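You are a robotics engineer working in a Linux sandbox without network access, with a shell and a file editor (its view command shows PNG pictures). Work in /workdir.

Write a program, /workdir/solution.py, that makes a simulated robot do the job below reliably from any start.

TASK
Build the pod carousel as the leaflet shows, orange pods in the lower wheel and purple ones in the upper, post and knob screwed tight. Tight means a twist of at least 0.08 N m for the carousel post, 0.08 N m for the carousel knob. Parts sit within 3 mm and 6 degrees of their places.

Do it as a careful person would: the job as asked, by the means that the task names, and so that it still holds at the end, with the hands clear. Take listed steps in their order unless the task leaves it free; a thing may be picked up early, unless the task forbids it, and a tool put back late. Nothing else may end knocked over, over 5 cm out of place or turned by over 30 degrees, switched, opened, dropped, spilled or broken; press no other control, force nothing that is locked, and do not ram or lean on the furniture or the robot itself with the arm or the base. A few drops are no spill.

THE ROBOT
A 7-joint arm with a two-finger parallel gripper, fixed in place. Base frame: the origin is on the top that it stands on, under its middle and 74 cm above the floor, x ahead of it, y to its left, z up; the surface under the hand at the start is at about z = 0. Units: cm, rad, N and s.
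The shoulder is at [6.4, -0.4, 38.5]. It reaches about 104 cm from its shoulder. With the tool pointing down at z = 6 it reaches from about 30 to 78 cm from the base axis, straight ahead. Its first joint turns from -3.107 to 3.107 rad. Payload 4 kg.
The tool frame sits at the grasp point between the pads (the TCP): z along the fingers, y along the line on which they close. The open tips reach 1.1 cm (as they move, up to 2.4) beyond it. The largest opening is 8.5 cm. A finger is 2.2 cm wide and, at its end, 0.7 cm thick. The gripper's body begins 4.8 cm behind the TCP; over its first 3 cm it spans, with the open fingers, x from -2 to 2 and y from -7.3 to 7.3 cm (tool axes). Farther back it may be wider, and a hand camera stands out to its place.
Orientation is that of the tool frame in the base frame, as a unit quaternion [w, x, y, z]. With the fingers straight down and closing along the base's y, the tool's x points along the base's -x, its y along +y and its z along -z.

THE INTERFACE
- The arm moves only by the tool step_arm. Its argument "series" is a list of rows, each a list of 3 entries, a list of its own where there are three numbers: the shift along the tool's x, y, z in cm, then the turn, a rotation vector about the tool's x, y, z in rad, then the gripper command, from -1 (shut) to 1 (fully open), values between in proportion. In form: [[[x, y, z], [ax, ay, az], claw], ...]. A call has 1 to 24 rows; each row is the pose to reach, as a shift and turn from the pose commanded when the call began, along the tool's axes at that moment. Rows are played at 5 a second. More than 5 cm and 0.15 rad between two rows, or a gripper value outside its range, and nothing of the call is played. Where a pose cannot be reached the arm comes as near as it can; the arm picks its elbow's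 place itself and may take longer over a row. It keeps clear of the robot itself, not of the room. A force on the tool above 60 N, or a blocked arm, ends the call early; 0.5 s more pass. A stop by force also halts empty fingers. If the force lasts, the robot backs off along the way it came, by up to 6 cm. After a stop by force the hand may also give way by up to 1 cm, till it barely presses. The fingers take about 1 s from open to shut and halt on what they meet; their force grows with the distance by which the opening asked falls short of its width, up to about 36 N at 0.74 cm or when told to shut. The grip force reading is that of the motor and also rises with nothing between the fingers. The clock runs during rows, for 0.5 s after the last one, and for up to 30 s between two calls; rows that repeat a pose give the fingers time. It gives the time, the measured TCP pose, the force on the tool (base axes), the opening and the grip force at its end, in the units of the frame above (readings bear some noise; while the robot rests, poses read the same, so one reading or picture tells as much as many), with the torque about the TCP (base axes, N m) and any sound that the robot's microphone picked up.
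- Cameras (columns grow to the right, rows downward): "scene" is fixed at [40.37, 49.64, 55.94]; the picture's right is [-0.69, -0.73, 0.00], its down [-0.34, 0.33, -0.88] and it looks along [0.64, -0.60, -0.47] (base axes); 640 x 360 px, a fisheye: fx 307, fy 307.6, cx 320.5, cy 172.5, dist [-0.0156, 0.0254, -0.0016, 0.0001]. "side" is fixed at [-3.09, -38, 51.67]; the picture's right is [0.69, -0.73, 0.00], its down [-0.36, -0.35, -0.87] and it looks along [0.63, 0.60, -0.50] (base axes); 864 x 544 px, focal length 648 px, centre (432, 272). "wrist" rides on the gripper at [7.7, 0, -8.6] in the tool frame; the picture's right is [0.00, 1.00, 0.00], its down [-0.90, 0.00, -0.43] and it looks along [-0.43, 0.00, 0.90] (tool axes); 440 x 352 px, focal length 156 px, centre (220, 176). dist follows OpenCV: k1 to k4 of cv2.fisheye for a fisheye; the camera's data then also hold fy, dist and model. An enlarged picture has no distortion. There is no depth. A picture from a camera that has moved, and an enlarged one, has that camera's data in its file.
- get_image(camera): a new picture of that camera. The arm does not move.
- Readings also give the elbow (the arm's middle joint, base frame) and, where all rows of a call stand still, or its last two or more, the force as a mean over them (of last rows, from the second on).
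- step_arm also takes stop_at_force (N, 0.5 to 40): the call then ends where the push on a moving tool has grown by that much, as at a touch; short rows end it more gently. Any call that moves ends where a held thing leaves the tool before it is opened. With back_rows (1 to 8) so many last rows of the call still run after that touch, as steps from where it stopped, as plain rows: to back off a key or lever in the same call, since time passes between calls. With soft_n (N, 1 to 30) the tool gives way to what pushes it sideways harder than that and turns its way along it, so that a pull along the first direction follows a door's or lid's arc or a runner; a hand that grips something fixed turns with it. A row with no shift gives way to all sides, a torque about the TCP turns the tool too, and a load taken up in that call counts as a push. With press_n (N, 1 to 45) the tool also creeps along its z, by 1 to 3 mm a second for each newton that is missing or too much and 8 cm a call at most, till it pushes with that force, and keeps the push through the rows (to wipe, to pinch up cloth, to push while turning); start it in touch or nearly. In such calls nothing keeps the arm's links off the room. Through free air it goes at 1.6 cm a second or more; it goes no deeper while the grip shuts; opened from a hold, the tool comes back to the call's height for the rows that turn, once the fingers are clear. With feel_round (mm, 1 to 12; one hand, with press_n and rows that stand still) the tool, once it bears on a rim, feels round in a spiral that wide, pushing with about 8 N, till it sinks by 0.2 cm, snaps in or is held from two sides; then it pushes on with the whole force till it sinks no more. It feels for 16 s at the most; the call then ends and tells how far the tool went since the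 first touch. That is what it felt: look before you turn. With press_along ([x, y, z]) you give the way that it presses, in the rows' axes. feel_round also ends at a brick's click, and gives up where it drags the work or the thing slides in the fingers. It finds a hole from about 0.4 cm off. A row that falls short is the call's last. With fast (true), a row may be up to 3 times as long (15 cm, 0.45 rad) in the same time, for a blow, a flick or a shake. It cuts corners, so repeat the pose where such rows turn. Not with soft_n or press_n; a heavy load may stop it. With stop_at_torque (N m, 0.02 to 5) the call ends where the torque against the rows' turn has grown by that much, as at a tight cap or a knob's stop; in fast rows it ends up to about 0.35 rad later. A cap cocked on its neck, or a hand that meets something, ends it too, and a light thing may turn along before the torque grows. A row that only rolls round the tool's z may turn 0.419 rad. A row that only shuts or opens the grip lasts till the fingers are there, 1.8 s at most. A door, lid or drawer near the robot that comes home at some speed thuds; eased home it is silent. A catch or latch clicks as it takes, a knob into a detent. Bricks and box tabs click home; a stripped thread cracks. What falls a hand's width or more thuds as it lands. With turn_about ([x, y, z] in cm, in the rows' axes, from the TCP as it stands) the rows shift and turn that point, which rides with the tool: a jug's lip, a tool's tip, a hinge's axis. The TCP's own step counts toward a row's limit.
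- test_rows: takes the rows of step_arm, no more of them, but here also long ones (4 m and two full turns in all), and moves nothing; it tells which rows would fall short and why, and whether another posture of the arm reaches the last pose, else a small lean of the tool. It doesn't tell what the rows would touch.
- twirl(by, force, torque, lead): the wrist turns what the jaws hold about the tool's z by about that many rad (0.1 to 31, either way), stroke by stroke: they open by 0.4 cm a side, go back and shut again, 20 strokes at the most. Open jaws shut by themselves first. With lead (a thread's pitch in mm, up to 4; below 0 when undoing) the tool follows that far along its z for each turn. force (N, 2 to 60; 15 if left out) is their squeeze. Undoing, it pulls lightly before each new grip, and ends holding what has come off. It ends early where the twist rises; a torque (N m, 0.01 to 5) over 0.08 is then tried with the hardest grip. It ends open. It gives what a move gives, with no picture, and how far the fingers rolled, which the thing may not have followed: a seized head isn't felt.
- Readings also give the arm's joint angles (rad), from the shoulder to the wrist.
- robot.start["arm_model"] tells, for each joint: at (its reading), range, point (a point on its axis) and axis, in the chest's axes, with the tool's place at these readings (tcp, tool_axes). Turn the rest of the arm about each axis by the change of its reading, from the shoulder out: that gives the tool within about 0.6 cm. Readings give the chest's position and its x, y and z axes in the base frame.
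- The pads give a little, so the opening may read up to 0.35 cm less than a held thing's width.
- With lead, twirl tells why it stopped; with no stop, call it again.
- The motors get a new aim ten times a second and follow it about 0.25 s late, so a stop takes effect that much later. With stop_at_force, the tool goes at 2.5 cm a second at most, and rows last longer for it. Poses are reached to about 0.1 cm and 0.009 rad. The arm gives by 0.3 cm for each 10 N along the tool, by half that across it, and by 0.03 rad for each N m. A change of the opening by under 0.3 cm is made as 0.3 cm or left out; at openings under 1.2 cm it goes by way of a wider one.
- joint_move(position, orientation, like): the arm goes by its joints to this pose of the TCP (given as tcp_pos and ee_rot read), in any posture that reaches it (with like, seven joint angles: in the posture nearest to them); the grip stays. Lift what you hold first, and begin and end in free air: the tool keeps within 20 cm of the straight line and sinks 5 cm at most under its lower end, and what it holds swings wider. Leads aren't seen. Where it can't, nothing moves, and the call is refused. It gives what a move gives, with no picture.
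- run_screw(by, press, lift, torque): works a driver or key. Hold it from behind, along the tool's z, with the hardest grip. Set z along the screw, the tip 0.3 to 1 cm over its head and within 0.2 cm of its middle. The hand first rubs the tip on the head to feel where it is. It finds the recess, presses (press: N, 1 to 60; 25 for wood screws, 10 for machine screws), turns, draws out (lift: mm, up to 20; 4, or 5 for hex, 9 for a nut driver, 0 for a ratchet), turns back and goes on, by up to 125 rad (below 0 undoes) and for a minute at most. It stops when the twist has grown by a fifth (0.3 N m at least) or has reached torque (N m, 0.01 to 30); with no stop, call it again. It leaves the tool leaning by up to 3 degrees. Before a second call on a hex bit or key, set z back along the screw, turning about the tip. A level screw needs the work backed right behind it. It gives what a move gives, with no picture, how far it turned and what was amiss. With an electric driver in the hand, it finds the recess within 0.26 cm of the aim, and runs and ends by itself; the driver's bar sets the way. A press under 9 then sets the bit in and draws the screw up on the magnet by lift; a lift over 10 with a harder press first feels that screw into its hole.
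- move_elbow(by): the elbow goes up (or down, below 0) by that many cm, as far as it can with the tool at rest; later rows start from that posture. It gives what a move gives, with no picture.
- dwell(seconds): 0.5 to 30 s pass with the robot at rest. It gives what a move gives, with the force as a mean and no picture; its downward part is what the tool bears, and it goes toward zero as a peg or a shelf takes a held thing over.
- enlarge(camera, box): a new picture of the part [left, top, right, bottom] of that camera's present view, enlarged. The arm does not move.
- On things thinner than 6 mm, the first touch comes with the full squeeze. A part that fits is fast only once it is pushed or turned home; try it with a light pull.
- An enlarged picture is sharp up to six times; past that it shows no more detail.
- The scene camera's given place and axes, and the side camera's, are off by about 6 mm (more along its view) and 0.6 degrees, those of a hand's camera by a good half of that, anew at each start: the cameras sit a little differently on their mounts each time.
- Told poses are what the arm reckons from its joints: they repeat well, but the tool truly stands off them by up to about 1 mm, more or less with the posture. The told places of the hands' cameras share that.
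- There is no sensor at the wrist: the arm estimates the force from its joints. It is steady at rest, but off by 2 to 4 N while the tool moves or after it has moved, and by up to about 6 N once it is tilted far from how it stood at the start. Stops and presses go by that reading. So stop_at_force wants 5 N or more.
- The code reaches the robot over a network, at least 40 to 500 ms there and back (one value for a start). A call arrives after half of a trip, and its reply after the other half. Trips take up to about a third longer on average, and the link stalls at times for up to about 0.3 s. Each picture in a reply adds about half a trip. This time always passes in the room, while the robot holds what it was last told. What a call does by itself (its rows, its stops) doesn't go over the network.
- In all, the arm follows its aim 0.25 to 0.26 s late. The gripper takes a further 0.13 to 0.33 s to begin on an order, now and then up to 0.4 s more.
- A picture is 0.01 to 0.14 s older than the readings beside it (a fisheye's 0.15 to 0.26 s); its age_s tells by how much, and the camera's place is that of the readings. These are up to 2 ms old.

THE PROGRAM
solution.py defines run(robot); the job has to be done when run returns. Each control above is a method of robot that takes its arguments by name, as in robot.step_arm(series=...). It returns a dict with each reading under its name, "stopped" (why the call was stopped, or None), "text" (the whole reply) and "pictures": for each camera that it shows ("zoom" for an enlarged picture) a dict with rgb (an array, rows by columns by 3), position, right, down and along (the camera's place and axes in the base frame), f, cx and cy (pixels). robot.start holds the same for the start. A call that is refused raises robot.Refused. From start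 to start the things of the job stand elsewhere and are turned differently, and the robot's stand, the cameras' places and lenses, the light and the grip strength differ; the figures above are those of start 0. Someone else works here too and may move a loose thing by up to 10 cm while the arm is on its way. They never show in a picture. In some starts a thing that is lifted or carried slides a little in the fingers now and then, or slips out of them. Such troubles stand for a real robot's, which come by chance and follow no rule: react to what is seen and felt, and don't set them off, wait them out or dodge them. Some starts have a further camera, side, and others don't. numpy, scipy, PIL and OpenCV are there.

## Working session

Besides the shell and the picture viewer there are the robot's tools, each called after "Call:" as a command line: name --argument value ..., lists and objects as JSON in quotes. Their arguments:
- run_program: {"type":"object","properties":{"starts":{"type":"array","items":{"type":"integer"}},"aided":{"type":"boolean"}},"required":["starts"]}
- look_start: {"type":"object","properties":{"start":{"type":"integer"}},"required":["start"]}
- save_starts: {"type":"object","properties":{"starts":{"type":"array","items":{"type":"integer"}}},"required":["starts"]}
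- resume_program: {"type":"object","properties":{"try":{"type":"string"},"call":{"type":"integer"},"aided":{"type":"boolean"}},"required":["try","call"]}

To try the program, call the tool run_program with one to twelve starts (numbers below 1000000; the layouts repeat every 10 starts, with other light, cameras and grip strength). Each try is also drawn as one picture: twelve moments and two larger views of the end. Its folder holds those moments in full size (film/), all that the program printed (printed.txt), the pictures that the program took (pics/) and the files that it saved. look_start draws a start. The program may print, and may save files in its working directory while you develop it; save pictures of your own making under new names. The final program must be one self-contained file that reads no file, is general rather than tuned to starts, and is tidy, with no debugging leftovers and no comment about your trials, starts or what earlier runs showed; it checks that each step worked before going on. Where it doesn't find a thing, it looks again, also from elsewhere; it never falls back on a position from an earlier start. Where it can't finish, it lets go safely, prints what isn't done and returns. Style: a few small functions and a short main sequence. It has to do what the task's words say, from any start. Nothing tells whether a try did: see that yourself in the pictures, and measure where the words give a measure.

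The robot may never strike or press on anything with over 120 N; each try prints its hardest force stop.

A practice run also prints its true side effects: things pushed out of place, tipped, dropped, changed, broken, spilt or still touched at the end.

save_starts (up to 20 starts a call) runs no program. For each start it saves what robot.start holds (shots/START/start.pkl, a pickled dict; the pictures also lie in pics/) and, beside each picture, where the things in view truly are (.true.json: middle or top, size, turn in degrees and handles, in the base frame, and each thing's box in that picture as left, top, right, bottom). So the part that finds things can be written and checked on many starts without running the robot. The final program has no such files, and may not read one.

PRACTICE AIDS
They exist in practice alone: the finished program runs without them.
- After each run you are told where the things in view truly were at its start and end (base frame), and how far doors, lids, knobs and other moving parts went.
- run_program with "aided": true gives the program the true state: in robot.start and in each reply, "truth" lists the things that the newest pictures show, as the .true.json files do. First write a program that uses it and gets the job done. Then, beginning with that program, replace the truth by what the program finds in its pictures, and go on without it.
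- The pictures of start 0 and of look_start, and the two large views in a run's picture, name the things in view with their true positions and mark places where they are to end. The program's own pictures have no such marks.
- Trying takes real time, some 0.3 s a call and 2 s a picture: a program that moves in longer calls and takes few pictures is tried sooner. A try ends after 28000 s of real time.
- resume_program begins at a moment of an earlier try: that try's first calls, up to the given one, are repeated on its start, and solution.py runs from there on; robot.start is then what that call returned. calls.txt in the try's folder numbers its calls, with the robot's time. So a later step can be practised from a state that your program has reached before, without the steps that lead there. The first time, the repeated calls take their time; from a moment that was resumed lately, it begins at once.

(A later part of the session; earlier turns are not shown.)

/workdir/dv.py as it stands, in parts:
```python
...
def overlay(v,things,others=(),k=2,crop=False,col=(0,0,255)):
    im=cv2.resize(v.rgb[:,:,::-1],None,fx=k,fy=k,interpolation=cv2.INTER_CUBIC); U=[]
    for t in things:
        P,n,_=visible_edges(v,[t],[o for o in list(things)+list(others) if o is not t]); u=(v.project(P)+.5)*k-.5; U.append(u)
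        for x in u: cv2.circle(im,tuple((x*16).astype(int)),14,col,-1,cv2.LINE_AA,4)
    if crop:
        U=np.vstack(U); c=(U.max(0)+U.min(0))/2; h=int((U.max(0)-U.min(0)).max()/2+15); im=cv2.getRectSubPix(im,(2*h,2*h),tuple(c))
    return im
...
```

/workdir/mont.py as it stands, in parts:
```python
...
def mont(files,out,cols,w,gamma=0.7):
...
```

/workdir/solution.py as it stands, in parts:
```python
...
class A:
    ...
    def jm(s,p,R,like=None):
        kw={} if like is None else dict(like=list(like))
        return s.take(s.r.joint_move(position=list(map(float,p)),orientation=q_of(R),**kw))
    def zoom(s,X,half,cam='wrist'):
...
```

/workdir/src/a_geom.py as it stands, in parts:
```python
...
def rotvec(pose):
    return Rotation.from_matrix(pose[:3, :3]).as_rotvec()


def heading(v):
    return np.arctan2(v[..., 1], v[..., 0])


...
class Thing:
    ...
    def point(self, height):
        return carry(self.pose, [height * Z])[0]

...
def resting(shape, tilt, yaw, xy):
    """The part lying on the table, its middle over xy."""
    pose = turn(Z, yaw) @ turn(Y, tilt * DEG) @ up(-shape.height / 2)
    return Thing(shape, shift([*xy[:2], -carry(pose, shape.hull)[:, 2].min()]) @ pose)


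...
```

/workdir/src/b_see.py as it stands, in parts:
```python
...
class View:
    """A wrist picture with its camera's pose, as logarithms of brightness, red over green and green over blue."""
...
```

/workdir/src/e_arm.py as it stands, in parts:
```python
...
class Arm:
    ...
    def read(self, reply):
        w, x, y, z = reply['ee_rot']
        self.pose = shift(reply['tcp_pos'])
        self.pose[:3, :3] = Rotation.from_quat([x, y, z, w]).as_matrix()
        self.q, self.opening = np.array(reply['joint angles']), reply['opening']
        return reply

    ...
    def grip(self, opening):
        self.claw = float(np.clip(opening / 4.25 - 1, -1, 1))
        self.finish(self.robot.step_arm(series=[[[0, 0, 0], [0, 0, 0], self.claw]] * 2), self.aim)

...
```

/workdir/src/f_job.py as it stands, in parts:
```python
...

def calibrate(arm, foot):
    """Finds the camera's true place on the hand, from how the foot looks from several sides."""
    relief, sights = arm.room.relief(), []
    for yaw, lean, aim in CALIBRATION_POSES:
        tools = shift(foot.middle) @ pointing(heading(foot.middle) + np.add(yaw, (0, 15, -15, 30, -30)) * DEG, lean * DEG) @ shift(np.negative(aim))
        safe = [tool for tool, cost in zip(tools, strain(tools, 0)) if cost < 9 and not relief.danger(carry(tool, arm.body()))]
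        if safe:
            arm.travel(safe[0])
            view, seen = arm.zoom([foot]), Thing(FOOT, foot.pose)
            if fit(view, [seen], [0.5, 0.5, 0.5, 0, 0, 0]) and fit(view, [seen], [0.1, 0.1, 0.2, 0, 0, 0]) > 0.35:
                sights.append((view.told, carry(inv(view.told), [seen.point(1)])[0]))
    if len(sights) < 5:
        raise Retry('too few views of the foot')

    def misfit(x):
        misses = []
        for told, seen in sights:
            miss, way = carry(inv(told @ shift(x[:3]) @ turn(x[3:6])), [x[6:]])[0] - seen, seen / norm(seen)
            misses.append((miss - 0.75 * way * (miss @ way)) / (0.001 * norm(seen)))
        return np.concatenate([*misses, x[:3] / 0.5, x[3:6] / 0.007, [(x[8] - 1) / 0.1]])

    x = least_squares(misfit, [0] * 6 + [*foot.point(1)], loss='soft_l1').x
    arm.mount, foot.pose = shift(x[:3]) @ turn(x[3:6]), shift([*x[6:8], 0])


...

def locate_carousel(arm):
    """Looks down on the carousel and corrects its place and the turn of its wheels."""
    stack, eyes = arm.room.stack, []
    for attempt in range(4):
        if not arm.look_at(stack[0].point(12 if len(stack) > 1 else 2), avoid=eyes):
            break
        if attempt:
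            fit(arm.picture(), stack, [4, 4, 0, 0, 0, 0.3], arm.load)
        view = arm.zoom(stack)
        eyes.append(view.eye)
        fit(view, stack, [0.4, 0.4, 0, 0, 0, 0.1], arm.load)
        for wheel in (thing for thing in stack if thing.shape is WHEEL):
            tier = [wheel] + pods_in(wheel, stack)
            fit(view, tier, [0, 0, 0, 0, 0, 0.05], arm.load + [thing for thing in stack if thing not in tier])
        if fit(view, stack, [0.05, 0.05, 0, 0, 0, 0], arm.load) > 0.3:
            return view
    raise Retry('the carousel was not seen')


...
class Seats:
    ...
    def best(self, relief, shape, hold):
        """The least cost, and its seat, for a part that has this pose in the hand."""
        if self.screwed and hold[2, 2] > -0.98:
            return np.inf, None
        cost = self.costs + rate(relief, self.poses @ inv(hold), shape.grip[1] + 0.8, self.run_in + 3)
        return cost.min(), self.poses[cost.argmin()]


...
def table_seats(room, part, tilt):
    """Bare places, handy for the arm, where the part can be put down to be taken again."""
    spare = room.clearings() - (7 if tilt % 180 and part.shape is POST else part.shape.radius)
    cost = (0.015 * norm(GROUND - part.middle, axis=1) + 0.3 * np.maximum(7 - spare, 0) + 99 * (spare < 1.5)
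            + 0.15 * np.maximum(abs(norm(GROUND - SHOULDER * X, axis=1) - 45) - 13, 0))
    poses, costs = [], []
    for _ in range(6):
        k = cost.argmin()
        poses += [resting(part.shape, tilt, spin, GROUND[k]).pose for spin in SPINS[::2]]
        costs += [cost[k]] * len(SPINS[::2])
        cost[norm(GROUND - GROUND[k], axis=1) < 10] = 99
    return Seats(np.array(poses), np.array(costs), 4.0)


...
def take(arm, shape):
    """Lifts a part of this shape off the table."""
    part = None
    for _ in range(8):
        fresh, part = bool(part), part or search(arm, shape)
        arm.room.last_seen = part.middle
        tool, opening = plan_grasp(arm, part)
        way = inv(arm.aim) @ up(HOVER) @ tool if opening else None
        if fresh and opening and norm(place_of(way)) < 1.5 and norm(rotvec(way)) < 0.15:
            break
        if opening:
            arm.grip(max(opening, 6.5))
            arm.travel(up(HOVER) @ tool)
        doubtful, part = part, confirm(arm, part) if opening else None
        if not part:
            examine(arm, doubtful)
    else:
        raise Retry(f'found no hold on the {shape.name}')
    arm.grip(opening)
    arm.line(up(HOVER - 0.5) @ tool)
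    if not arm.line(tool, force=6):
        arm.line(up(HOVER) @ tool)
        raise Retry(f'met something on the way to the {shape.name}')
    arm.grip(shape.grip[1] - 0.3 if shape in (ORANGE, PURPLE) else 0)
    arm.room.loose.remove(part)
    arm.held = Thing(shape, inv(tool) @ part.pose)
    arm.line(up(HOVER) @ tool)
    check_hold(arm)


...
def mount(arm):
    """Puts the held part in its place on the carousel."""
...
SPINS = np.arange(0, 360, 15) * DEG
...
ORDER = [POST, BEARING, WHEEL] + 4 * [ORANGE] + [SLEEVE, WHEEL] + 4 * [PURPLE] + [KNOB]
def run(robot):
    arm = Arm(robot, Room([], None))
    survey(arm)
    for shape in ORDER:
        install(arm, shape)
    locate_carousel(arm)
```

```bash
cd /workdir && cat dv.py dev.py mont.py && ls runs runs/008_start21 && head -8 runs/008_start21/calls.txt | cut -c1-200 && cat tmp/t11.py
```

```text
import glob,pickle,sys,time,os
exec(''.join(open(f).read() for f in sorted(glob.glob('/workdir/src/[a-y]_*.py'))))
from mont import mont
np.set_printoptions(precision=3,suppress=True,linewidth=170)
def mkview(e,mount=np.eye(4)):
    T=shift(e['p']); T[:3,:3]=e['R']; v=View(e['pic'],T,e['opening'],mount); v.rgb=e['pic']['rgb']; v.truth=e['truth']; v.tag=e['tag']; return v
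def overlay(v,things,others=(),k=2,crop=False,col=(0,0,255)):
    im=cv2.resize(v.rgb[:,:,::-1],None,fx=k,fy=k,interpolation=cv2.INTER_CUBIC); U=[]
    for t in things:
        P,n,_=visible_edges(v,[t],[o for o in list(things)+list(others) if o is not t]); u=(v.project(P)+.5)*k-.5; U.append(u)
        for x in u: cv2.circle(im,tuple((x*16).astype(int)),14,col,-1,cv2.LINE_AA,4)
    if crop:
        U=np.vstack(U); c=(U.max(0)+U.min(0))/2; h=int((U.max(0)-U.min(0)).max()/2+15); im=cv2.getRectSubPix(im,(2*h,2*h),tuple(c))
    return im
NAMES={'carousel foot':FOOT,'carousel post':POST,'brass bearing':BEARING,'pod wheel':WHEEL,'spacer sleeve':SLEEVE,'carousel knob':KNOB,'hazelnut coffee pod':ORANGE,'espresso coffee pod':PURPLE}
def logs(s): return pickle.load(open(f'/workdir/runs/008_start{s}/log.pkl','rb'))
STARTS=(21,22,24,25,26,27,29)
import cv2,json,numpy as np
def load(path):
    P=json.load(open(path+'.json')); P={k:(np.array(v) if isinstance(v,list) else v) for k,v in P.items()}
    P['rgb']=cv2.imread(path+'.png')[:,:,::-1].copy(); return P
def proj(P,X):
    v=np.asarray(X)-P['position']; z=v@P['along']
    return np.stack([P['cx']+P['f']*(v@P['right'])/z,P['cy']+P['f']*(v@P['down'])/z],-1)
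def rect(P,c,e1,e2,hw,hh,res=60,grid=True):
    a=np.arange(-hw,hw,1/res); b=np.arange(-hh,hh,1/res)
    X=np.array(c)+a[None,:,None]*np.array(e1)+b[:,None,None]*np.array(e2)
    uv=proj(P,X).astype(np.float32)-0.5
    im=cv2.remap(P['rgb'][:,:,::-1].copy(),uv[...,0],uv[...,1],cv2.INTER_CUBIC)
    im=(255*(im/255.)**0.7).astype(np.uint8)
    if grid:
        o=im.copy()
        for x in np.arange(np.ceil(-hw),hw): cv2.line(o,(int((x+hw)*res),0),(int((x+hw)*res),9999),(255,255,0),1)
        for y in np.arange(np.ceil(-hh),hh): cv2.line(o,(0,int((y+hh)*res)),(9999,int((y+hh)*res)),(255,255,0),1)
        im=cv2.addWeighted(im,.75,o,.25,0)
    return im
import sys,cv2,numpy as np,glob
def mont(files,out,cols,w,gamma=0.7):
    ims=[]
    for f in files:
        im=cv2.imread(f) if isinstance(f,str) else f
        im=(255*(im/255.)**gamma).astype(np.uint8)
        im=cv2.resize(im,(w,int(w*im.shape[0]/im.shape[1])),interpolation=cv2.INTER_AREA if im.shape[1]>w else cv2.INTER_CUBIC)
        if isinstance(f,str): cv2.putText(im,f.split('/')[-1][:-4],(3,14),0,0.5,(0,255,255),1)
        ims.append(im)
    h=max(i.shape[0] for i in ims); ims=[np.pad(i,((0,h-i.shape[0]),(0,0),(0,0))) for i in ims]
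    while len(ims)%cols: ims.append(ims[0]*0)
    cv2.imwrite(out,np.vstack([np.hstack(ims[i:i+cols]) for i in range(0,len(ims),cols)]))
if __name__=='__main__':
    mont(sys.argv[4:],sys.argv[1],int(sys.argv[2]),int(sys.argv[3]))
runs:
002_start0
003_start0
004_start0
005_start0
006_start0
007_start0
008_start20
008_start21
008_start22
008_start23
008_start24
008_start25
008_start26
008_start27
008_start28
008_start29

runs/008_start21:
calls.txt
film
film.png
log.pkl
pics
printed.txt
solution.py
1 2.2 s step_arm
2 9.0 s joint_move
3 9.2 s get_image
4 18.1 s joint_move
5 18.3 s enlarge
6 18.6 s enlarge
7 23.2 s joint_move
8 23.4 s enlarge
exec(open('dv.py').read())
RM=pickle.load(open('tmp/rooms.pkl','rb')); BY={s.name:s for s in SHAPES}
def desc(T): return 'yaw%4d lean%3d'%(np.degrees(heading(np.cross(Z,T[:3,1]))),np.degrees(np.arctan2(T[2,0],-T[2,2])))
for s in map(int,sys.argv[1:]):
    th=[Thing(BY[n],p,m) for n,p,m in RM[s][0]]; r=Room(th[:1],None); r.loose=th[1:]; r.oddness=RM[s][1]
    arm=Arm.__new__(Arm); arm.room=r; arm.held=None; arm.q=joints(shift(th[0].point(25))@pointing(0,0)); t0=time.time(); out=[]
    for sh in ORDER:
        for n in range(4):
            part=search(arm,sh); tool,op=plan_grasp(arm,part)
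            if op is None: out.append(f'{sh.name[:4]} NOGRASP'); r.loose.remove(part); r.stack.append(Thing(sh,carousel_seats(r.stack,sh).poses[0])); break
            c0=rate(r.relief(),tool[None],op,HOVER)[0]; r.loose.remove(part); hold=inv(tool)@part.pose
            c,seat=carousel_seats(r.stack,sh).best(r.relief(),sh,hold); d=c<12
            if not d: c,seat=table_seats(r,part,0).best(r.relief(),sh,hold)
            out.append('%s%s r%d l%d o%.1f %.1f/%.1f'%(sh.name[:4],'' if d else '*',norm(part.middle),np.degrees(np.arctan2(tool[2,0],-tool[2,2])).round(),op-sh.grip[1],c0,c))
            (r.stack if d else r.loose).append(Thing(sh,seat,.5))
            if d: break
    print(s,round(time.time()-t0),' | '.join(out))
```

View /workdir/start0/pics/000_scene.png

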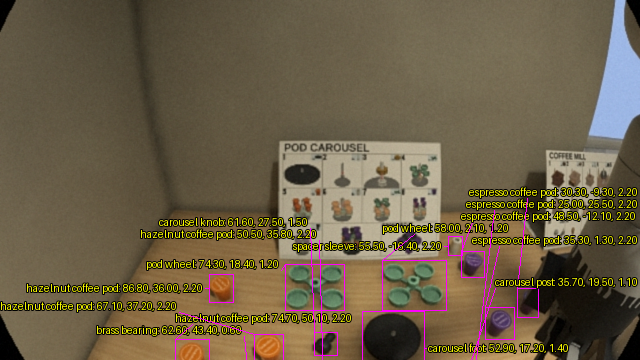

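```bash
cd /workdir && df -h . | tail -1 && ls runs/008_start21/pics | head -8 && du -sh runs && cat > build.py <<'EOF'
"""build.py [final] | [dev] [resume RUN STEP] [until N] [extra FILE]"""
import sys,glob,base64,zlib
a=sys.argv[1:]
src=''.join(open(f).read() for f in sorted(glob.glob('/workdir/src/[a-y]_*.py')))
if 'final' not in a:
    state='None'; until=int(a[a.index('until')+1]) if 'until' in a else 99
    if 'resume' in a:
        i=a.index('resume'); f=glob.glob(f'/workdir/runs/{a[i+1]}*/state_{a[i+2]}_call*.bin')[0]; print(f)
        state=repr(base64.b64encode(open(f,'rb').read()).decode()); state+='\nCALL0='+f.split('_call')[1][:-4]
    src+=f'\n\nCALL0=0\nSTATE={state}\nUNTIL={until}\n'+open('/workdir/src/z_dev.py').read()
    if 'extra' in a: src+=open(a[a.index('extra')+1]).read()
open('/workdir/solution.py','w').write(src)
compile(src,'solution.py','exec')
EOF
cat > src/z_dev.py <<'EOF'

# ---- development harness (never part of the final program)
import pickle, zlib, base64, time, traceback, io, json
np.set_printoptions(precision=2, suppress=True, linewidth=200)
NAMES={'carousel foot':FOOT,'carousel post':POST,'brass bearing':BEARING,'pod wheel':WHEEL,'spacer sleeve':SLEEVE,'carousel knob':KNOB,'hazelnut coffee pod':ORANGE,'espresso coffee pod':PURPLE}
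class D: n=CALL0; t=0; pic=0; truth=[]; f=None; views=[]; depth=0; arm=None; step=0
def log(*a):
    if D.f is None: D.f=open('trace.txt','w')
    print('%d %.0f'%(D.n,D.t),' '*D.depth,*a,file=D.f); D.f.flush()
class Proxy:
    def __init__(s,r): s._r=r; s.start=r.start; s.Refused=r.Refused
    def __getattr__(s,name):
        def call(**k):
            try: r=getattr(s._r,name)(**k)
            except s._r.Refused as e:
                D.n+=1; log('REFUSED',name,str(e)[:300]); raise
            D.n+=1; D.t=r.get('time',D.t)
            if r.get('truth'): D.truth=r['truth']
            if name in('get_image','enlarge'): D.pic+=1
            else:
                extra=' '.join(f'{a}={b}' for a,b in k.items() if a not in('series','position','orientation','like'))
                first=r['text'].split('\n')[0]
                note=(r['stopped'] or '')+(' | '+r['text'].split('time:')[0].replace('\n',' ')[:260] if not first.startswith('time') else '')
                log('.',name[:5],extra,'p',np.array(r['tcp_pos']),'F',np.array(r['contact_force']).round(1),'o',r['opening'],'g',r['finger_force'],note)
            return r
        return call
def desc(T): return 'yaw%d lean%d'%(np.degrees(heading(np.cross(Z,T[:3,1]))),np.degrees(np.arctan2(T[2,0],-T[2,2])).round())
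def err(thing):
    c=[t for t in D.truth if NAMES.get(t['name']) is thing.shape]
    if not c: return ''
    t=min(c,key=lambda t:norm(thing.middle-t['centre']))
    return 'err%s tilt %.0f/%s'%(thing.middle-t['centre'],np.degrees(np.arccos(thing.pose[2,2].clip(-1,1))),t.get('tilt'))+(' yaw %.0f/%s'%(np.degrees(heading(thing.pose[:3,0]))%90,round(t['yaw']%90)) if thing.shape is WHEEL else '')
def show(v):
    if isinstance(v,Thing): return '<%s %s m%.2f>'%(v.shape.name,v.middle,v.match)
    if isinstance(v,Shape): return v.name
    if isinstance(v,np.ndarray) and v.shape==(4,4): return '%s %s'%(v[:3,3],desc(v))
    if isinstance(v,(tuple,list)): return '('+', '.join(map(show,v[:8]))+')'
    if isinstance(v,(float,np.floating)): return '%.2f'%v
    if isinstance(v,(np.ndarray,int,bool,str,np.bool_)) or v is None: return str(v)[:60]
    return ''
def traced(name,after=None):
    if name not in globals(): return
    f=globals()[name]
    def g(*a,**k):
        log(name,*filter(None,map(show,a))); D.depth+=1
        try: r=f(*a,**k)
        except Exception as e: D.depth-=1; log('!!',name,type(e).__name__,e); raise
        D.depth-=1
        if r is not None or after: log('=',name,show(r),after(r,*a) if after else '')
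        return r
    globals()[name]=g
_pic=Arm.picture
def picture(self,*a,**k):
    v=_pic(self,*a,**k); v.number=D.pic
    D.views.append(dict(n=D.n,pic=D.pic,tool=v.tool,opening=v.opening,told=v.told,camera=v.camera,truth=D.truth,fits=[],step=D.step,
        load=[(t.shape.name,t.pose) for t in self.load],stack=[(t.shape.name,t.pose) for t in self.room.stack],loose=[(t.shape.name,t.pose) for t in self.room.loose],wood=self.room.wood)); v.record=D.views[-1]
    return v
Arm.picture=picture
_fit=fit
def fit(view,things,*a,**k):
    before=[(t.shape.name,t.pose) for t in things]
    m=_fit(view,things,*a,**k)
    if hasattr(view,'record'): view.record['fits'].append((m,[(t.shape.name,t.pose) for t in things],before))
    D.match=m
    return m
for _n in 'find_foot examine take set_aside screw mount release search plan_grasp lower inspect tidy_up align_wheels verify recover'.split(): traced(_n)
traced('calibrate',lambda r,arm,foot:'mount %s %s foot %s'%(arm.mount[:3,3],np.degrees(rotvec(arm.mount)),foot.middle))
traced('survey',lambda r,arm:'; '.join(map(show,arm.room.loose)))
traced('confirm',lambda r,*a:'pic%d m%.2f '%(D.pic,D.match)+(err(r) if r else ''))
traced('check_hold',lambda r,arm,*a:'pic%d m%.2f hold %s axis %s '%(D.pic,D.match,inv(arm.pose)[:3]@[*arm.load[0].point(arm.held.shape.grip[0]),1],arm.held.pose[:3,2])+err(arm.load[0]))
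traced('locate_carousel',lambda r,arm,*a:'pic%d m%.2f %s '%(D.pic,D.match,arm.room.stack[0].pose[:2,3])+' '.join(err(t) for t in arm.room.stack if t.shape in(FOOT,WHEEL)))
class Pick(pickle.Pickler):
    def persistent_id(s,o): return o.name if isinstance(o,Shape) else None
    def reducer_override(s,o):
        return NotImplemented
def dump(arm):
    pack=lambda v:('T',v.shape.name,v.pose,{k:w for k,w in v.__dict__.items() if k not in('shape','pose')}) if isinstance(v,Thing) else ('S',v.name) if isinstance(v,Shape) else ('L',type(v).__name__,[pack(w) for w in v]) if isinstance(v,(list,set)) else ('V',v.astype(np.float32) if isinstance(v,np.ndarray) and v.size>999 else v)
    return zlib.compress(pickle.dumps([{k:pack(v) for k,v in o.__dict__.items() if k not in('robot','room')} for o in(arm,arm.room)]))
def undump(b,arm):
    BY={s.name:s for s in SHAPES}
    un=lambda v:Thing(BY[v[1]],v[2],**v[3]) if v[0]=='T' else BY[v[1]] if v[0]=='S' else {'list':list,'set':set}[v[1]](map(un,v[2])) if v[0]=='L' else v[1]
    for o,d in zip((arm,arm.room),pickle.loads(zlib.decompress(b))): o.__dict__.update({k:un(v) for k,v in d.items()})
class Halt(BaseException): pass
_install,_survey=install,survey
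def survey(arm):
    D.arm=arm
    if STATE: undump(base64.b64decode(STATE),arm)
    else: _survey(arm)
def install(arm,shape,*a):
    D.step=len(arm.room.stack)
    open('state_%d_call%d.bin'%(D.step,D.n),'wb').write(dump(arm))
    if D.step>UNTIL: raise Halt
    log('======== install',D.step,shape.name,'cpu %.0f'%time.process_time())
    return _install(arm,shape,*a)
_run=run
def run(robot):
    try: _run(Proxy(robot))
    except Halt: pass
    except Exception: print(traceback.format_exc()[-1500:]); log(traceback.format_exc())
    log('end cpu %.0f'%time.process_time()); print('calls',D.n,'pics',D.pic,'time',D.t,'cpu %.0f'%time.process_time())
    pickle.dump(D.views,open('views.pkl','wb'))
EOF
python - <<'EOF'
import re
p='/workdir/src/f_job.py'; s=open(p).read()
s=s.replace("if self.screwed and hold[2, 2] > -0.98:","if self.screwed and hold[2, 2] > -0.997:")
s=s.replace("""        poses += [resting(part.shape, tilt, spin, GROUND[k]).pose for spin in SPINS[::2]]
        costs += [cost[k]] * len(SPINS[::2])
""","""        spins = heading(GROUND[k]) + np.array([90, 120, -90, -120]) * DEG if tilt % 180 else SPINS[::2]
        poses += [resting(part.shape, tilt, spin, GROUND[k]).pose for spin in spins]
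        costs += [cost[k]] * len(spins)
""")
s=s.replace("""    for shape in ORDER:
        install(arm, shape)
""","""    while len(arm.room.stack) <= len(ORDER):
        install(arm, ORDER[len(arm.room.stack) - 1])
""")
open(p,'w').write(s)
EOF
python build.py dev && wc solution.py
```

```text
/dev/vda        252G  1.7G   80G   3% /
000_scene.json
000_scene.png
000_side.json
000_side.png
000_wrist.json
000_wrist.png
004_wrist.json
004_wrist.png
226M	runs
 1185  7160 58434 solution.py
```

Call:
run_program --starts '[21]' --aided true

```text
start 21: the program ran to its end; ended at 883 s after 465 calls; force stops 3, the hardest at 60 N; side effects: car post on the floor; mill leaflet is still touched; picture: runs/009_start21/film.png
truly, at the start (base frame, cm): carousel foot middle [51.3, 12.0, 1.4], turned -141.0 degrees; brass bearing middle [78.1, 23.0, 0.6], turned -4.0 degrees; spacer sleeve middle [26.1, -8.9, 2.2], turned -101.0 degrees; pod wheel middle [67.2, 11.3, 1.2], turned -90.0 degrees; hazelnut coffee pod middle [80.3, 44.6, 2.2], turned -35.0 degrees; hazelnut coffee pod middle [47.6, 26.4, 2.2], turned -31.0 degrees; hazelnut coffee pod middle [47.4, 42.7, 2.2], turned -48.0 degrees; hazelnut coffee pod middle [62.1, 42.2, 2.2], turned 44.0 degrees; pod wheel middle [50.9, -5.0, 1.2], turned -90.0 degrees; espresso coffee pod middle [22.8, 19.1, 2.2], turned 87.0 degrees; espresso coffee pod middle [27.1, 3.2, 2.2], turned -122.0 degrees; espresso coffee pod middle [44.5, -23.1, 2.2], turned 160.0 degrees; espresso coffee pod middle [26.1, -20.2, 2.2], turned 141.0 degrees; carousel post middle [36.3, 21.4, 1.1], turned 175.0 degrees; carousel knob middle [60.5, 29.4, 1.5], turned 136.0 degrees
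truly, at the end (base frame, cm): carousel foot middle [51.3, 12.0, 1.4], turned -141.0 degrees; brass bearing middle [78.1, 23.0, 0.6], turned -4.0 degrees; spacer sleeve middle [26.1, -8.9, 2.2], turned -101.0 degrees; pod wheel middle [67.2, 11.3, 1.2], turned -90.0 degrees; hazelnut coffee pod middle [80.3, 44.6, 2.2], turned -35.0 degrees; hazelnut coffee pod middle [47.6, 26.4, 2.2], turned -31.0 degrees; hazelnut coffee pod middle [47.4, 42.7, 2.2], turned -48.0 degrees; hazelnut coffee pod middle [62.1, 42.2, 2.2], turned 44.0 degrees; pod wheel middle [50.9, -5.0, 1.2], turned -90.0 degrees; espresso coffee pod middle [22.8, 19.1, 2.2], turned 87.0 degrees; espresso coffee pod middle [27.1, 3.2, 2.2], turned -122.0 degrees; espresso coffee pod middle [44.5, -23.1, 2.2], turned 160.0 degrees; espresso coffee pod middle [26.1, -20.2, 2.2], turned 141.0 degrees; carousel post middle [-4.2, 57.9, -72.9], turned -136.0 degrees; carousel knob middle [60.5, 29.4, 1.5], turned 136.0 degrees; mill bridge middle [18.7, -42.1, 0.5], turned -135.0 degrees
again: no way to put the post down
again: the post left the fingers
again: the arm fell short
again: the arm fell short
again: the arm fell short
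again: the arm fell short
again: the arm fell short
Traceback (most recent call last):
  File "solution.py", line 1181, in run
    try: _run(Proxy(robot))
         ~~~~^^^^^^^^^^^^^^
  File "solution.py", line 1078, in run
    install(arm, ORDER[len(arm.room.stack) - 1])
    ~~~~~~~^^^^^^^^^^^^^^^^^^^^^^^^^^^^^^^^^^^^^
  File "solution.py", line 1178, in install
    return _install(arm,shape,*a)
  File "solution.py", line 1063, in install
    raise GiveUp(f'the {shape.name} could not be mounted')
<run_path>.GiveUp: the post could not be mounted

calls 465 pics 192 time 883.0 cpu 81
```

```bash
cd /workdir && ls runs/009_start21 && grep -v '^[0-9]* [0-9]* *\. ' runs/009_start21/trace.txt | cut -c1-260 | head -90
```

```text
calls.txt
film
film.png
pics
printed.txt
solution.py
state_1_call45.bin
trace.txt
views.pkl
0 0  survey
0 0   find_foot
11 48   = find_foot <foot [51.42 11.95  0.62] m0.48> 
26 70   calibrate <foot [51.42 11.95  0.62] m0.48>
45 111   = calibrate None mount [-0.01  0.02 -0.65] [-0.25  0.07 -0.18] foot [51.37 11.96  1.4 ]
45 111  = survey None <wheel [50.97 -4.99  1.2 ] m0.50>; <wheel [67.19 11.24  1.2 ] m0.48>; <purple pod [22.87 18.99  2.2 ] m0.49>; <orange pod [47.39 26.45  2.2 ] m0.57>; <orange pod [47.18 42.48  2.2 ] m0.56>; <knob [60.57 29.18  1.51] m0.59>; <post [36.37 2
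45 111  ======== install 1 post cpu 14
45 111  take post
45 111   search post
45 111   = search <post [36.37 21.    1.12] m0.46> 
45 111   plan_grasp <post [36.37 21.    1.12] m0.46>
45 111   = plan_grasp ([36.24 21.02  2.87] yaw-5 lean30, 3.00) 
49 128   confirm <post [36.37 21.    1.12] m0.46>
51 128   = confirm <post [36.3  21.4   1.12] m0.51> pic25 m0.51 err[ 0.   -0.    0.02] tilt 94/94
51 128   plan_grasp <post [36.3  21.4   1.12] m0.51>
51 128   = plan_grasp ([36.18 21.41  2.87] yaw-5 lean30, 3.00) 
56 138   check_hold
57 138   = check_hold 0.51 pic26 m0.43 hold [-3.11 -0.1   0.97] axis [-0.9   0.   -0.43] err[ 0.08  0.07 -0.49] tilt 94/94
57 138  set_aside
57 138   lower -0.03
62 148    check_hold
63 148    = check_hold 0.94 pic27 m0.30 hold [-3.04  0.01  1.39] axis [-0.95  0.   -0.31] err[-0.2   0.51 -0.26] tilt 8/0
63 148   !! lower Retry no way to put the post down
63 148  !! set_aside Retry no way to put the post down
63 148  set_aside
63 148   lower -0.03
67 159    check_hold
68 159    = check_hold 1.05 pic28 m0.42 hold [-3.33 -0.02  2.38] axis [-0.95  0.   -0.31] err[-0.13 -0.27 -1.73] tilt 94/88
73 171    check_hold
74 171    = check_hold 0.71 pic29 m0.33 hold [-3.17 -0.02  1.74] axis [-0.95  0.   -0.32] err[ 0.16 -0.16 -1.21] tilt 93/88
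79 183    check_hold
80 183    = check_hold 1.11 pic30 m0.43 hold [-3.47 -0.04  2.77] axis [-0.95  0.   -0.31] err[-0.15 -0.32 -2.22] tilt 94/89
85 195    check_hold
86 195    = check_hold 0.93 pic31 m0.18 hold [-3.25  0.04  1.96] axis [-0.95  0.   -0.3 ] err[ 0.19 -0.22 -1.4 ] tilt 95/89
88 200   = lower ([36.89 24.66  1.57] yaw-47 lean-86, -0.04) 
88 200   release 7.00
90 203  take post
90 203   search post
90 203   = search <post [32.5  29.5   1.12] m0.50> 
90 203   plan_grasp <post [32.5  29.5   1.12] m0.50>
90 203   = plan_grasp ([32.42 29.59  2.87] yaw132 lean-30, 3.00) 
92 214   confirm <post [32.5  29.5   1.12] m0.50>
94 214   = confirm <post [32.64 30.17  1.12] m0.45> pic33 m0.45 err[0.04 0.07 0.02] tilt 94/94
94 214   plan_grasp <post [32.64 30.17  1.12] m0.45>
94 214   = plan_grasp ([33.35 29.46  2.88] yaw134 lean20, 3.00) 
99 226   confirm <post [32.64 30.17  1.12] m0.45>
101 226   = confirm None pic35 m0.32 
101 226   examine <post [32.64 30.17  1.12] m0.45>
102 229    confirm <post [32.64 30.17  1.12] m0.45>
104 229    = confirm <post [32.84 30.27  1.12] m0.47> pic37 m0.47 err[0.24 0.17 0.02] tilt 94/94
104 229   search post
104 229   = search <post [32.84 30.27  1.12] m0.47> 
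104 229   plan_grasp <post [32.84 30.27  1.12] m0.47>
104 229   = plan_grasp ([33.85 29.28  2.78] yaw-44 lean-40, 3.00) 
107 240   confirm <post [32.84 30.27  1.12] m0.47>
109 240   = confirm None pic39 m0.25 
109 240   examine <post [32.84 30.27  1.12] m0.47>
111 250    confirm <post [32.84 30.27  1.12] m0.47>
113 250    = confirm <post [32.84 30.32  1.12] m0.48> pic41 m0.48 err[0.24 0.22 0.02] tilt 94/94
113 250   search post
113 250   = search <post [32.84 30.32  1.12] m0.48> 
113 250   plan_grasp <post [32.84 30.32  1.12] m0.48>
113 250   = plan_grasp ([33.57 29.61  2.88] yaw-44 lean-20, 3.00) 
115 262   confirm <post [32.84 30.32  1.12] m0.48>
117 262   = confirm None pic43 m0.32 
117 262   examine <post [32.84 30.32  1.12] m0.48>
118 272    confirm <post [32.84 30.32  1.12] m0.48>
120 272    = confirm <post [32.84 30.29  1.12] m0.47> pic45 m0.47 err[0.24 0.19 0.02] tilt 94/94
120 272   search post
120 272   = search <post [32.84 30.29  1.12] m0.47> 
120 272   plan_grasp <post [32.84 30.29  1.12] m0.47>
120 272   = plan_grasp ([33.56 29.58  2.88] yaw-44 lean-20, 3.00) 
122 283   confirm <post [32.84 30.29  1.12] m0.47>
124 283   = confirm None pic47 m0.32 
124 283   examine <post [32.84 30.29  1.12] m0.47>
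125 294    confirm <post [32.84 30.29  1.12] m0.47>
127 294    = confirm <post [32.82 30.29  1.12] m0.48> pic49 m0.48 err[0.22 0.19 0.02] tilt 94/94
127 294   search post
127 294   = search <post [32.82 30.29  1.12] m0.48> 
127 294   plan_grasp <post [32.82 30.29  1.12] m0.48>
127 294   = plan_grasp ([33.83 29.3   2.78] yaw-44 lean-40, 2.30) 
131 309   confirm <post [32.82 30.29  1.12] m0.48>
133 309   = confirm None pic51 m0.26 
133 309   examine <post [32.82 30.29  1.12] m0.48>
136 324    confirm <post [32.82 30.29  1.12] m0.48>
138 324    = confirm <post [32.82 30.28  1.12] m0.48> pic53 m0.48 err[0.22 0.18 0.02] tilt 94/94
138 324   search post
138 324   = search <post [32.82 30.28  1.12] m0.48> 
138 324   plan_grasp <post [32.82 30.28  1.12] m0.48>
138 324   = plan_grasp ([33.95 29.17  2.62] yaw-44 lean-50, 2.30) 
```

View /workdir/runs/009_start21/film.png

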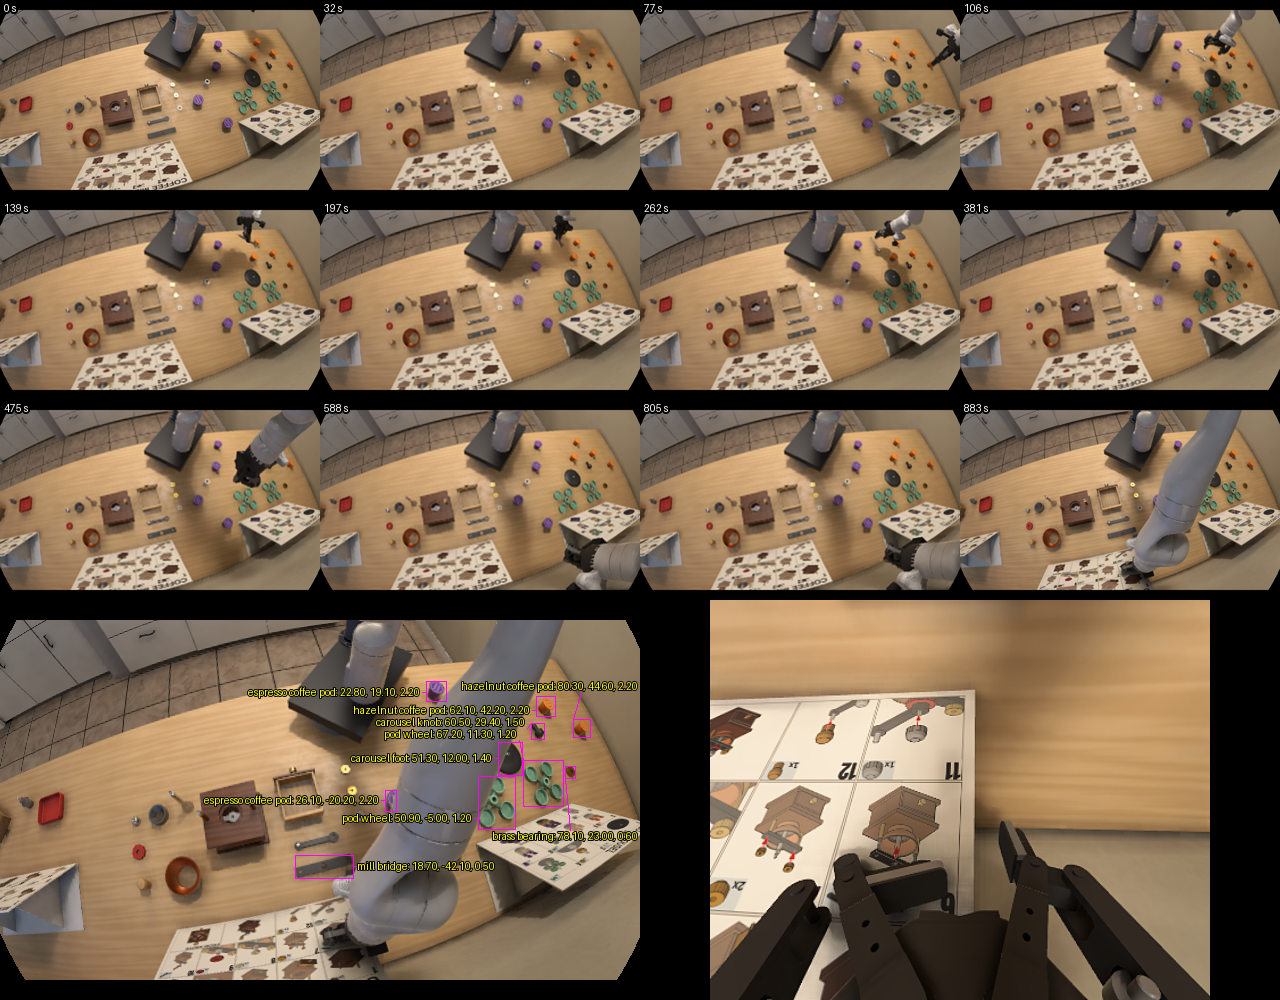

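```bash
cd /workdir && cat > v.py <<'EOF'
"""v.py RUN cols w pic pic...  -> tmp/a.png, pictures with the last/best fit drawn"""
exec(open('/workdir/dv.py').read())
BY={s.name:s for s in SHAPES}
import json
def load(run):
    d=glob.glob(f'/workdir/runs/{run}*')[0]; R=pickle.load(open(d+'/views.pkl','rb'))
    F=sorted([f for f in glob.glob(d+'/pics/*.png') if not os.path.basename(f).startswith('000')],key=lambda f:int(os.path.basename(f).split('_')[0]))
    F=[f for f in F if 'wrist' in f or 'zoom' in f]
    for r,f in zip(R,F[len(F)-len(R):]): r['file']=f
    return {r['pic']:r for r in R}
def view_of(r):
    P=json.load(open(r['file'][:-4]+'.json')); P['rgb']=cv2.imread(r['file'])[:,:,::-1].copy()
    v=View(P,r['tool'],r['opening']); v.told=r['told']; v.camera=r['camera']; v.rgb=P['rgb']; v.truth=r['truth']; return v
def things(L): return [Thing(BY[n],p) for n,p in L]
if __name__=='__main__':
    R=load(sys.argv[1]); ims=[]
    for a in sys.argv[4:]:
        r=R[int(a.rstrip('nb'))]; v=view_of(r); T=[]; m=0
        if r['fits'] and not a.endswith('n'):
            m,L,_=max(r['fits'],key=lambda f:f[0]) if a.endswith('b') else r['fits'][-1]; T=things(L)
        im=overlay(v,T,k=2); cv2.putText(im,f'{a} m{m:.2f}',(5,40),0,1.4,(0,255,255),3); ims.append(im)
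    mont(ims,'/workdir/tmp/a.png',int(sys.argv[2]),int(sys.argv[3]))
EOF
python v.py 009 4 400 25 26b 27b 28b 29b 31b 35 39 && grep -n 'left the\|blocked\|60 N\|force' runs/009_start21/trace.txt | cut -c1-330 | head -20
```

```text
45:54 135   . step_ stop_at_force=6 p [36.19 21.41  2.81] F [ 1.  -0.1  2.4] o 3.03 g 0.0 
91:88 200    . step_ stop_at_force=6 p [32.44 29.68  3.92] F [1.1 0.4 0.8] o 1.41 g 45.0 
186:147 347   . step_ stop_at_force=6 p [33.85 29.11  2.62] F [-0.9  0.5  1.6] o 2.29 g 0.0 
193:151 351    . step_  p [33.8  29.06 21.58] F [-0.4  2.2 -0.2] o 0.0 g 35.4 stopped in row 4: the held thing left the tool; the commanded pose is now the measured one
194:151 351   !! lower Retry the post left the fingers
195:151 351  !! set_aside Retry the post left the fingers
276:290 582    . joint  p [ 71.93 -18.77  35.28] F [-0.4 -1.4  0.7] o 0.0 g 35.9 the force on the tool passed its limit at 60 N (the readings are from after the stop); the commanded pose is now the measured one
353:421 801    . joint  p [ 70.22 -20.65  36.58] F [ 0.7 -1.4  1.9] o 0.0 g 35.3 the force on the tool passed its limit at 60 N (the readings are from after the stop); the commanded pose is now the measured one
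388:461 875   . step_  p [ 32.17 -50.44  14.23] F [-0.5  3.   3.6] o 7.77 g 1.0 stopped in row 10: the force on the tool passed its limit at 60 N (the readings are from after the stop); the commanded pose is now the measured one
```

View /workdir/tmp/a.png

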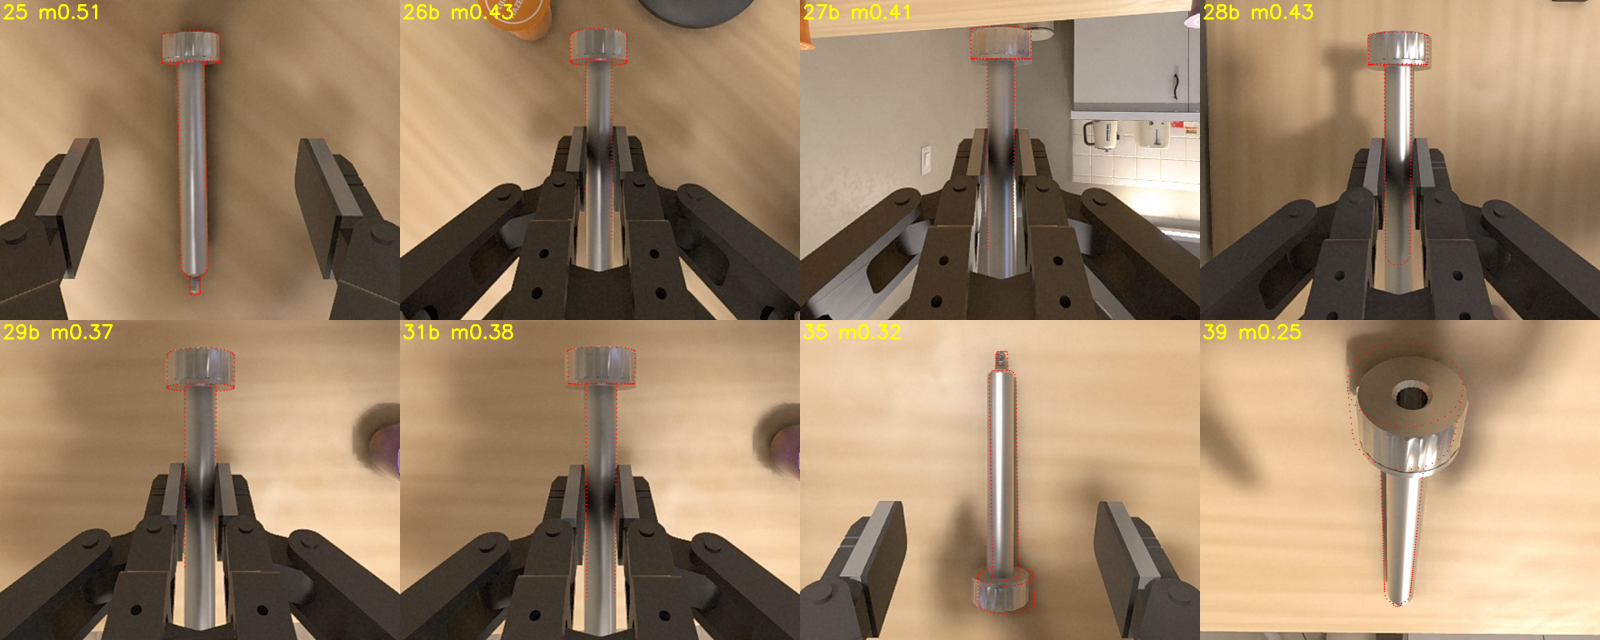

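```bash
cd /workdir && sed -n '176,215p' runs/009_start21/trace.txt | cut -c1-220; sed -n '44,56p' runs/009_start21/trace.txt | cut -c1-200; python v.py 009 4 400 54n 55 56b 57n
```

```text
139 326   . step_  p [43.51 26.41 13.22] F [0.1 0.2 0.9] o 6.55 g 0.1 
140 328   . step_  p [43.45 26.4  36.05] F [0.3 0.4 0.5] o 6.55 g 0.1 
141 337   . joint  p [33.92 29.21 36.  ] F [-0.5  1.4  0.5] o 6.55 g 0.1 
142 340   . step_  p [33.99 29.15  9.58] F [-1.1  0.2  1.5] o 6.55 g 0.1 
142 340   confirm <post [32.82 30.28  1.12] m0.48>
144 340   = confirm <post [32.74 30.24  1.12] m0.34> pic55 m0.34 err[0.14 0.14 0.02] tilt 94/94
144 340   plan_grasp <post [32.74 30.24  1.12] m0.34>
144 340   = plan_grasp ([33.83 29.09  2.62] yaw-46 lean-50, 2.30) 
145 342   . step_  p [33.99 29.18  9.63] F [-0.9 -0.2  0.4] o 2.29 g 0.1 
146 343   . step_  p [33.79 29.07  9.14] F [0.5 0.8 1.8] o 2.29 g 0.1 
147 347   . step_ stop_at_force=6 p [33.85 29.11  2.62] F [-0.9  0.5  1.6] o 2.29 g 0.0 
148 348   . step_  p [33.8  29.11  2.62] F [-0.5  1.2  2.7] o 1.41 g 44.3 
149 349   . step_  p [33.78 29.12  9.64] F [-0.9  0.9 -0.3] o 1.41 g 44.9 
149 349   check_hold
150 349   = check_hold 0.43 pic56 m0.46 hold [-1.61 -0.13  4.22] axis [-0.61  0.    0.79] err[-0.07  0.23  0.15] tilt 92/94
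150 349  set_aside
150 349   lower -0.03
151 351    . step_  p [33.8  29.06 21.58] F [-0.4  2.2 -0.2] o 0.0 g 35.4 stopped in row 4: the held thing left the tool; the commanded pose is now the measured one
151 351   !! lower Retry the post left the fingers
151 351  !! set_aside Retry the post left the fingers
151 351  take post
151 351   search post
152 353    . step_  p [33.74 29.11 36.03] F [-2.2  0.6 -0.1] o 0.0 g 35.6 
153 358    . joint  p [31.15 16.5  36.02] F [0.  0.7 1.3] o 0.0 g 35.7 
154 360    . step_  p [31.18 16.43 22.92] F [-0.1  0.8  2.4] o 0.0 g 35.8 
157 363    . joint  p [42.92 13.69 23.1 ] F [-0.8  0.5  1.9] o 0.0 g 35.5 
160 369    . joint  p [37.66  4.95 22.92] F [1.6 0.8 1.4] o 0.0 g 35.1 
163 375    . joint  p [51.8  22.49 22.88] F [ 1.  -0.4  1.2] o 0.0 g 35.7 
166 378    . joint  p [41.11 35.05 22.91] F [ 0.9 -0.7  1.9] o 0.0 g 36.4 
169 381    . step_  p [41.17 35.02 32.03] F [ 1.1 -0.2  1.1] o 0.0 g 36.0 
170 385    . joint  p [24.24 17.32 32.01] F [0.6 0.5 1.6] o 0.0 g 35.5 
171 387    . step_  p [24.2  17.31 19.52] F [-0.1  1.   2.1] o 0.0 g 35.6 
174 390    . joint  p [41.54 15.44 20.  ] F [-0.7  0.9  0.9] o 0.0 g 36.1 
175 393    . joint  p [58.22  9.45 22.9 ] F [-0.1  0.4  2.3] o 0.0 g 36.0 
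178 396    . step_  p [58.21  9.42 36.02] F [0.4 0.9 1. ] o 0.0 g 35.9 
179 401    . joint  p [42.78 36.3  35.29] F [ 0.3 -0.2  1.2] o 0.0 g 36.1 
180 405    . joint  p [15.69 50.48 35.96] F [-0.1  0.2  1.9] o 0.0 g 35.6 
181 406    . step_  p [15.71 50.49 32.15] F [-0.4  0.7  1.6] o 0.0 g 35.6 
184 407    . step_  p [15.74 50.51 36.02] F [0.3 0.5 1. ] o 0.0 g 36.1 
185 411    . joint  p [48.03 50.4  36.  ] F [ 0.1 -0.6  2.2] o 0.0 g 35.9 
53 131   . step_  p [36.17 21.42  9.35] F [ 2.1 -1.1  2. ] o 3.03 g 0.0 
54 135   . step_ stop_at_force=6 p [36.19 21.41  2.81] F [ 1.  -0.1  2.4] o 3.03 g 0.0 
55 136   . step_  p [36.17 21.41  2.82] F [1.5 0.7 2.5] o 1.41 g 44.6 
56 138   . step_  p [36.14 21.39  9.92] F [ 1.1 -0.1 -0.5] o 1.41 g 44.8 
56 138   check_hold
57 138   = check_hold 0.51 pic26 m0.43 hold [-3.11 -0.1   0.97] axis [-0.9   0.   -0.43] err[ 0.08  0.07 -0.49] tilt 94/94
57 138  set_aside
57 138   lower -0.03
58 139    . step_  p [36.23 21.46 18.  ] F [ 0.7 -0.4  0.4] o 1.41 g 44.4 
59 142    . joint  p [35.07 26.07 11.51] F [0.8 0.1 0.4] o 1.41 g 44.5 
60 144    . joint  p [34.96 27.46 12.37] F [-0.2 -1.2 -1.2] o 1.41 g 44.7 
61 147    . joint  p [36.57 22.56 19.99] F [-0.1 -0.6 -0.7] o 1.41 g 44.4 
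62 148    . step_  p [36.53 22.57 12.64] F [-1.8 -0.5  0. ] o 1.41 g 44.4 
```

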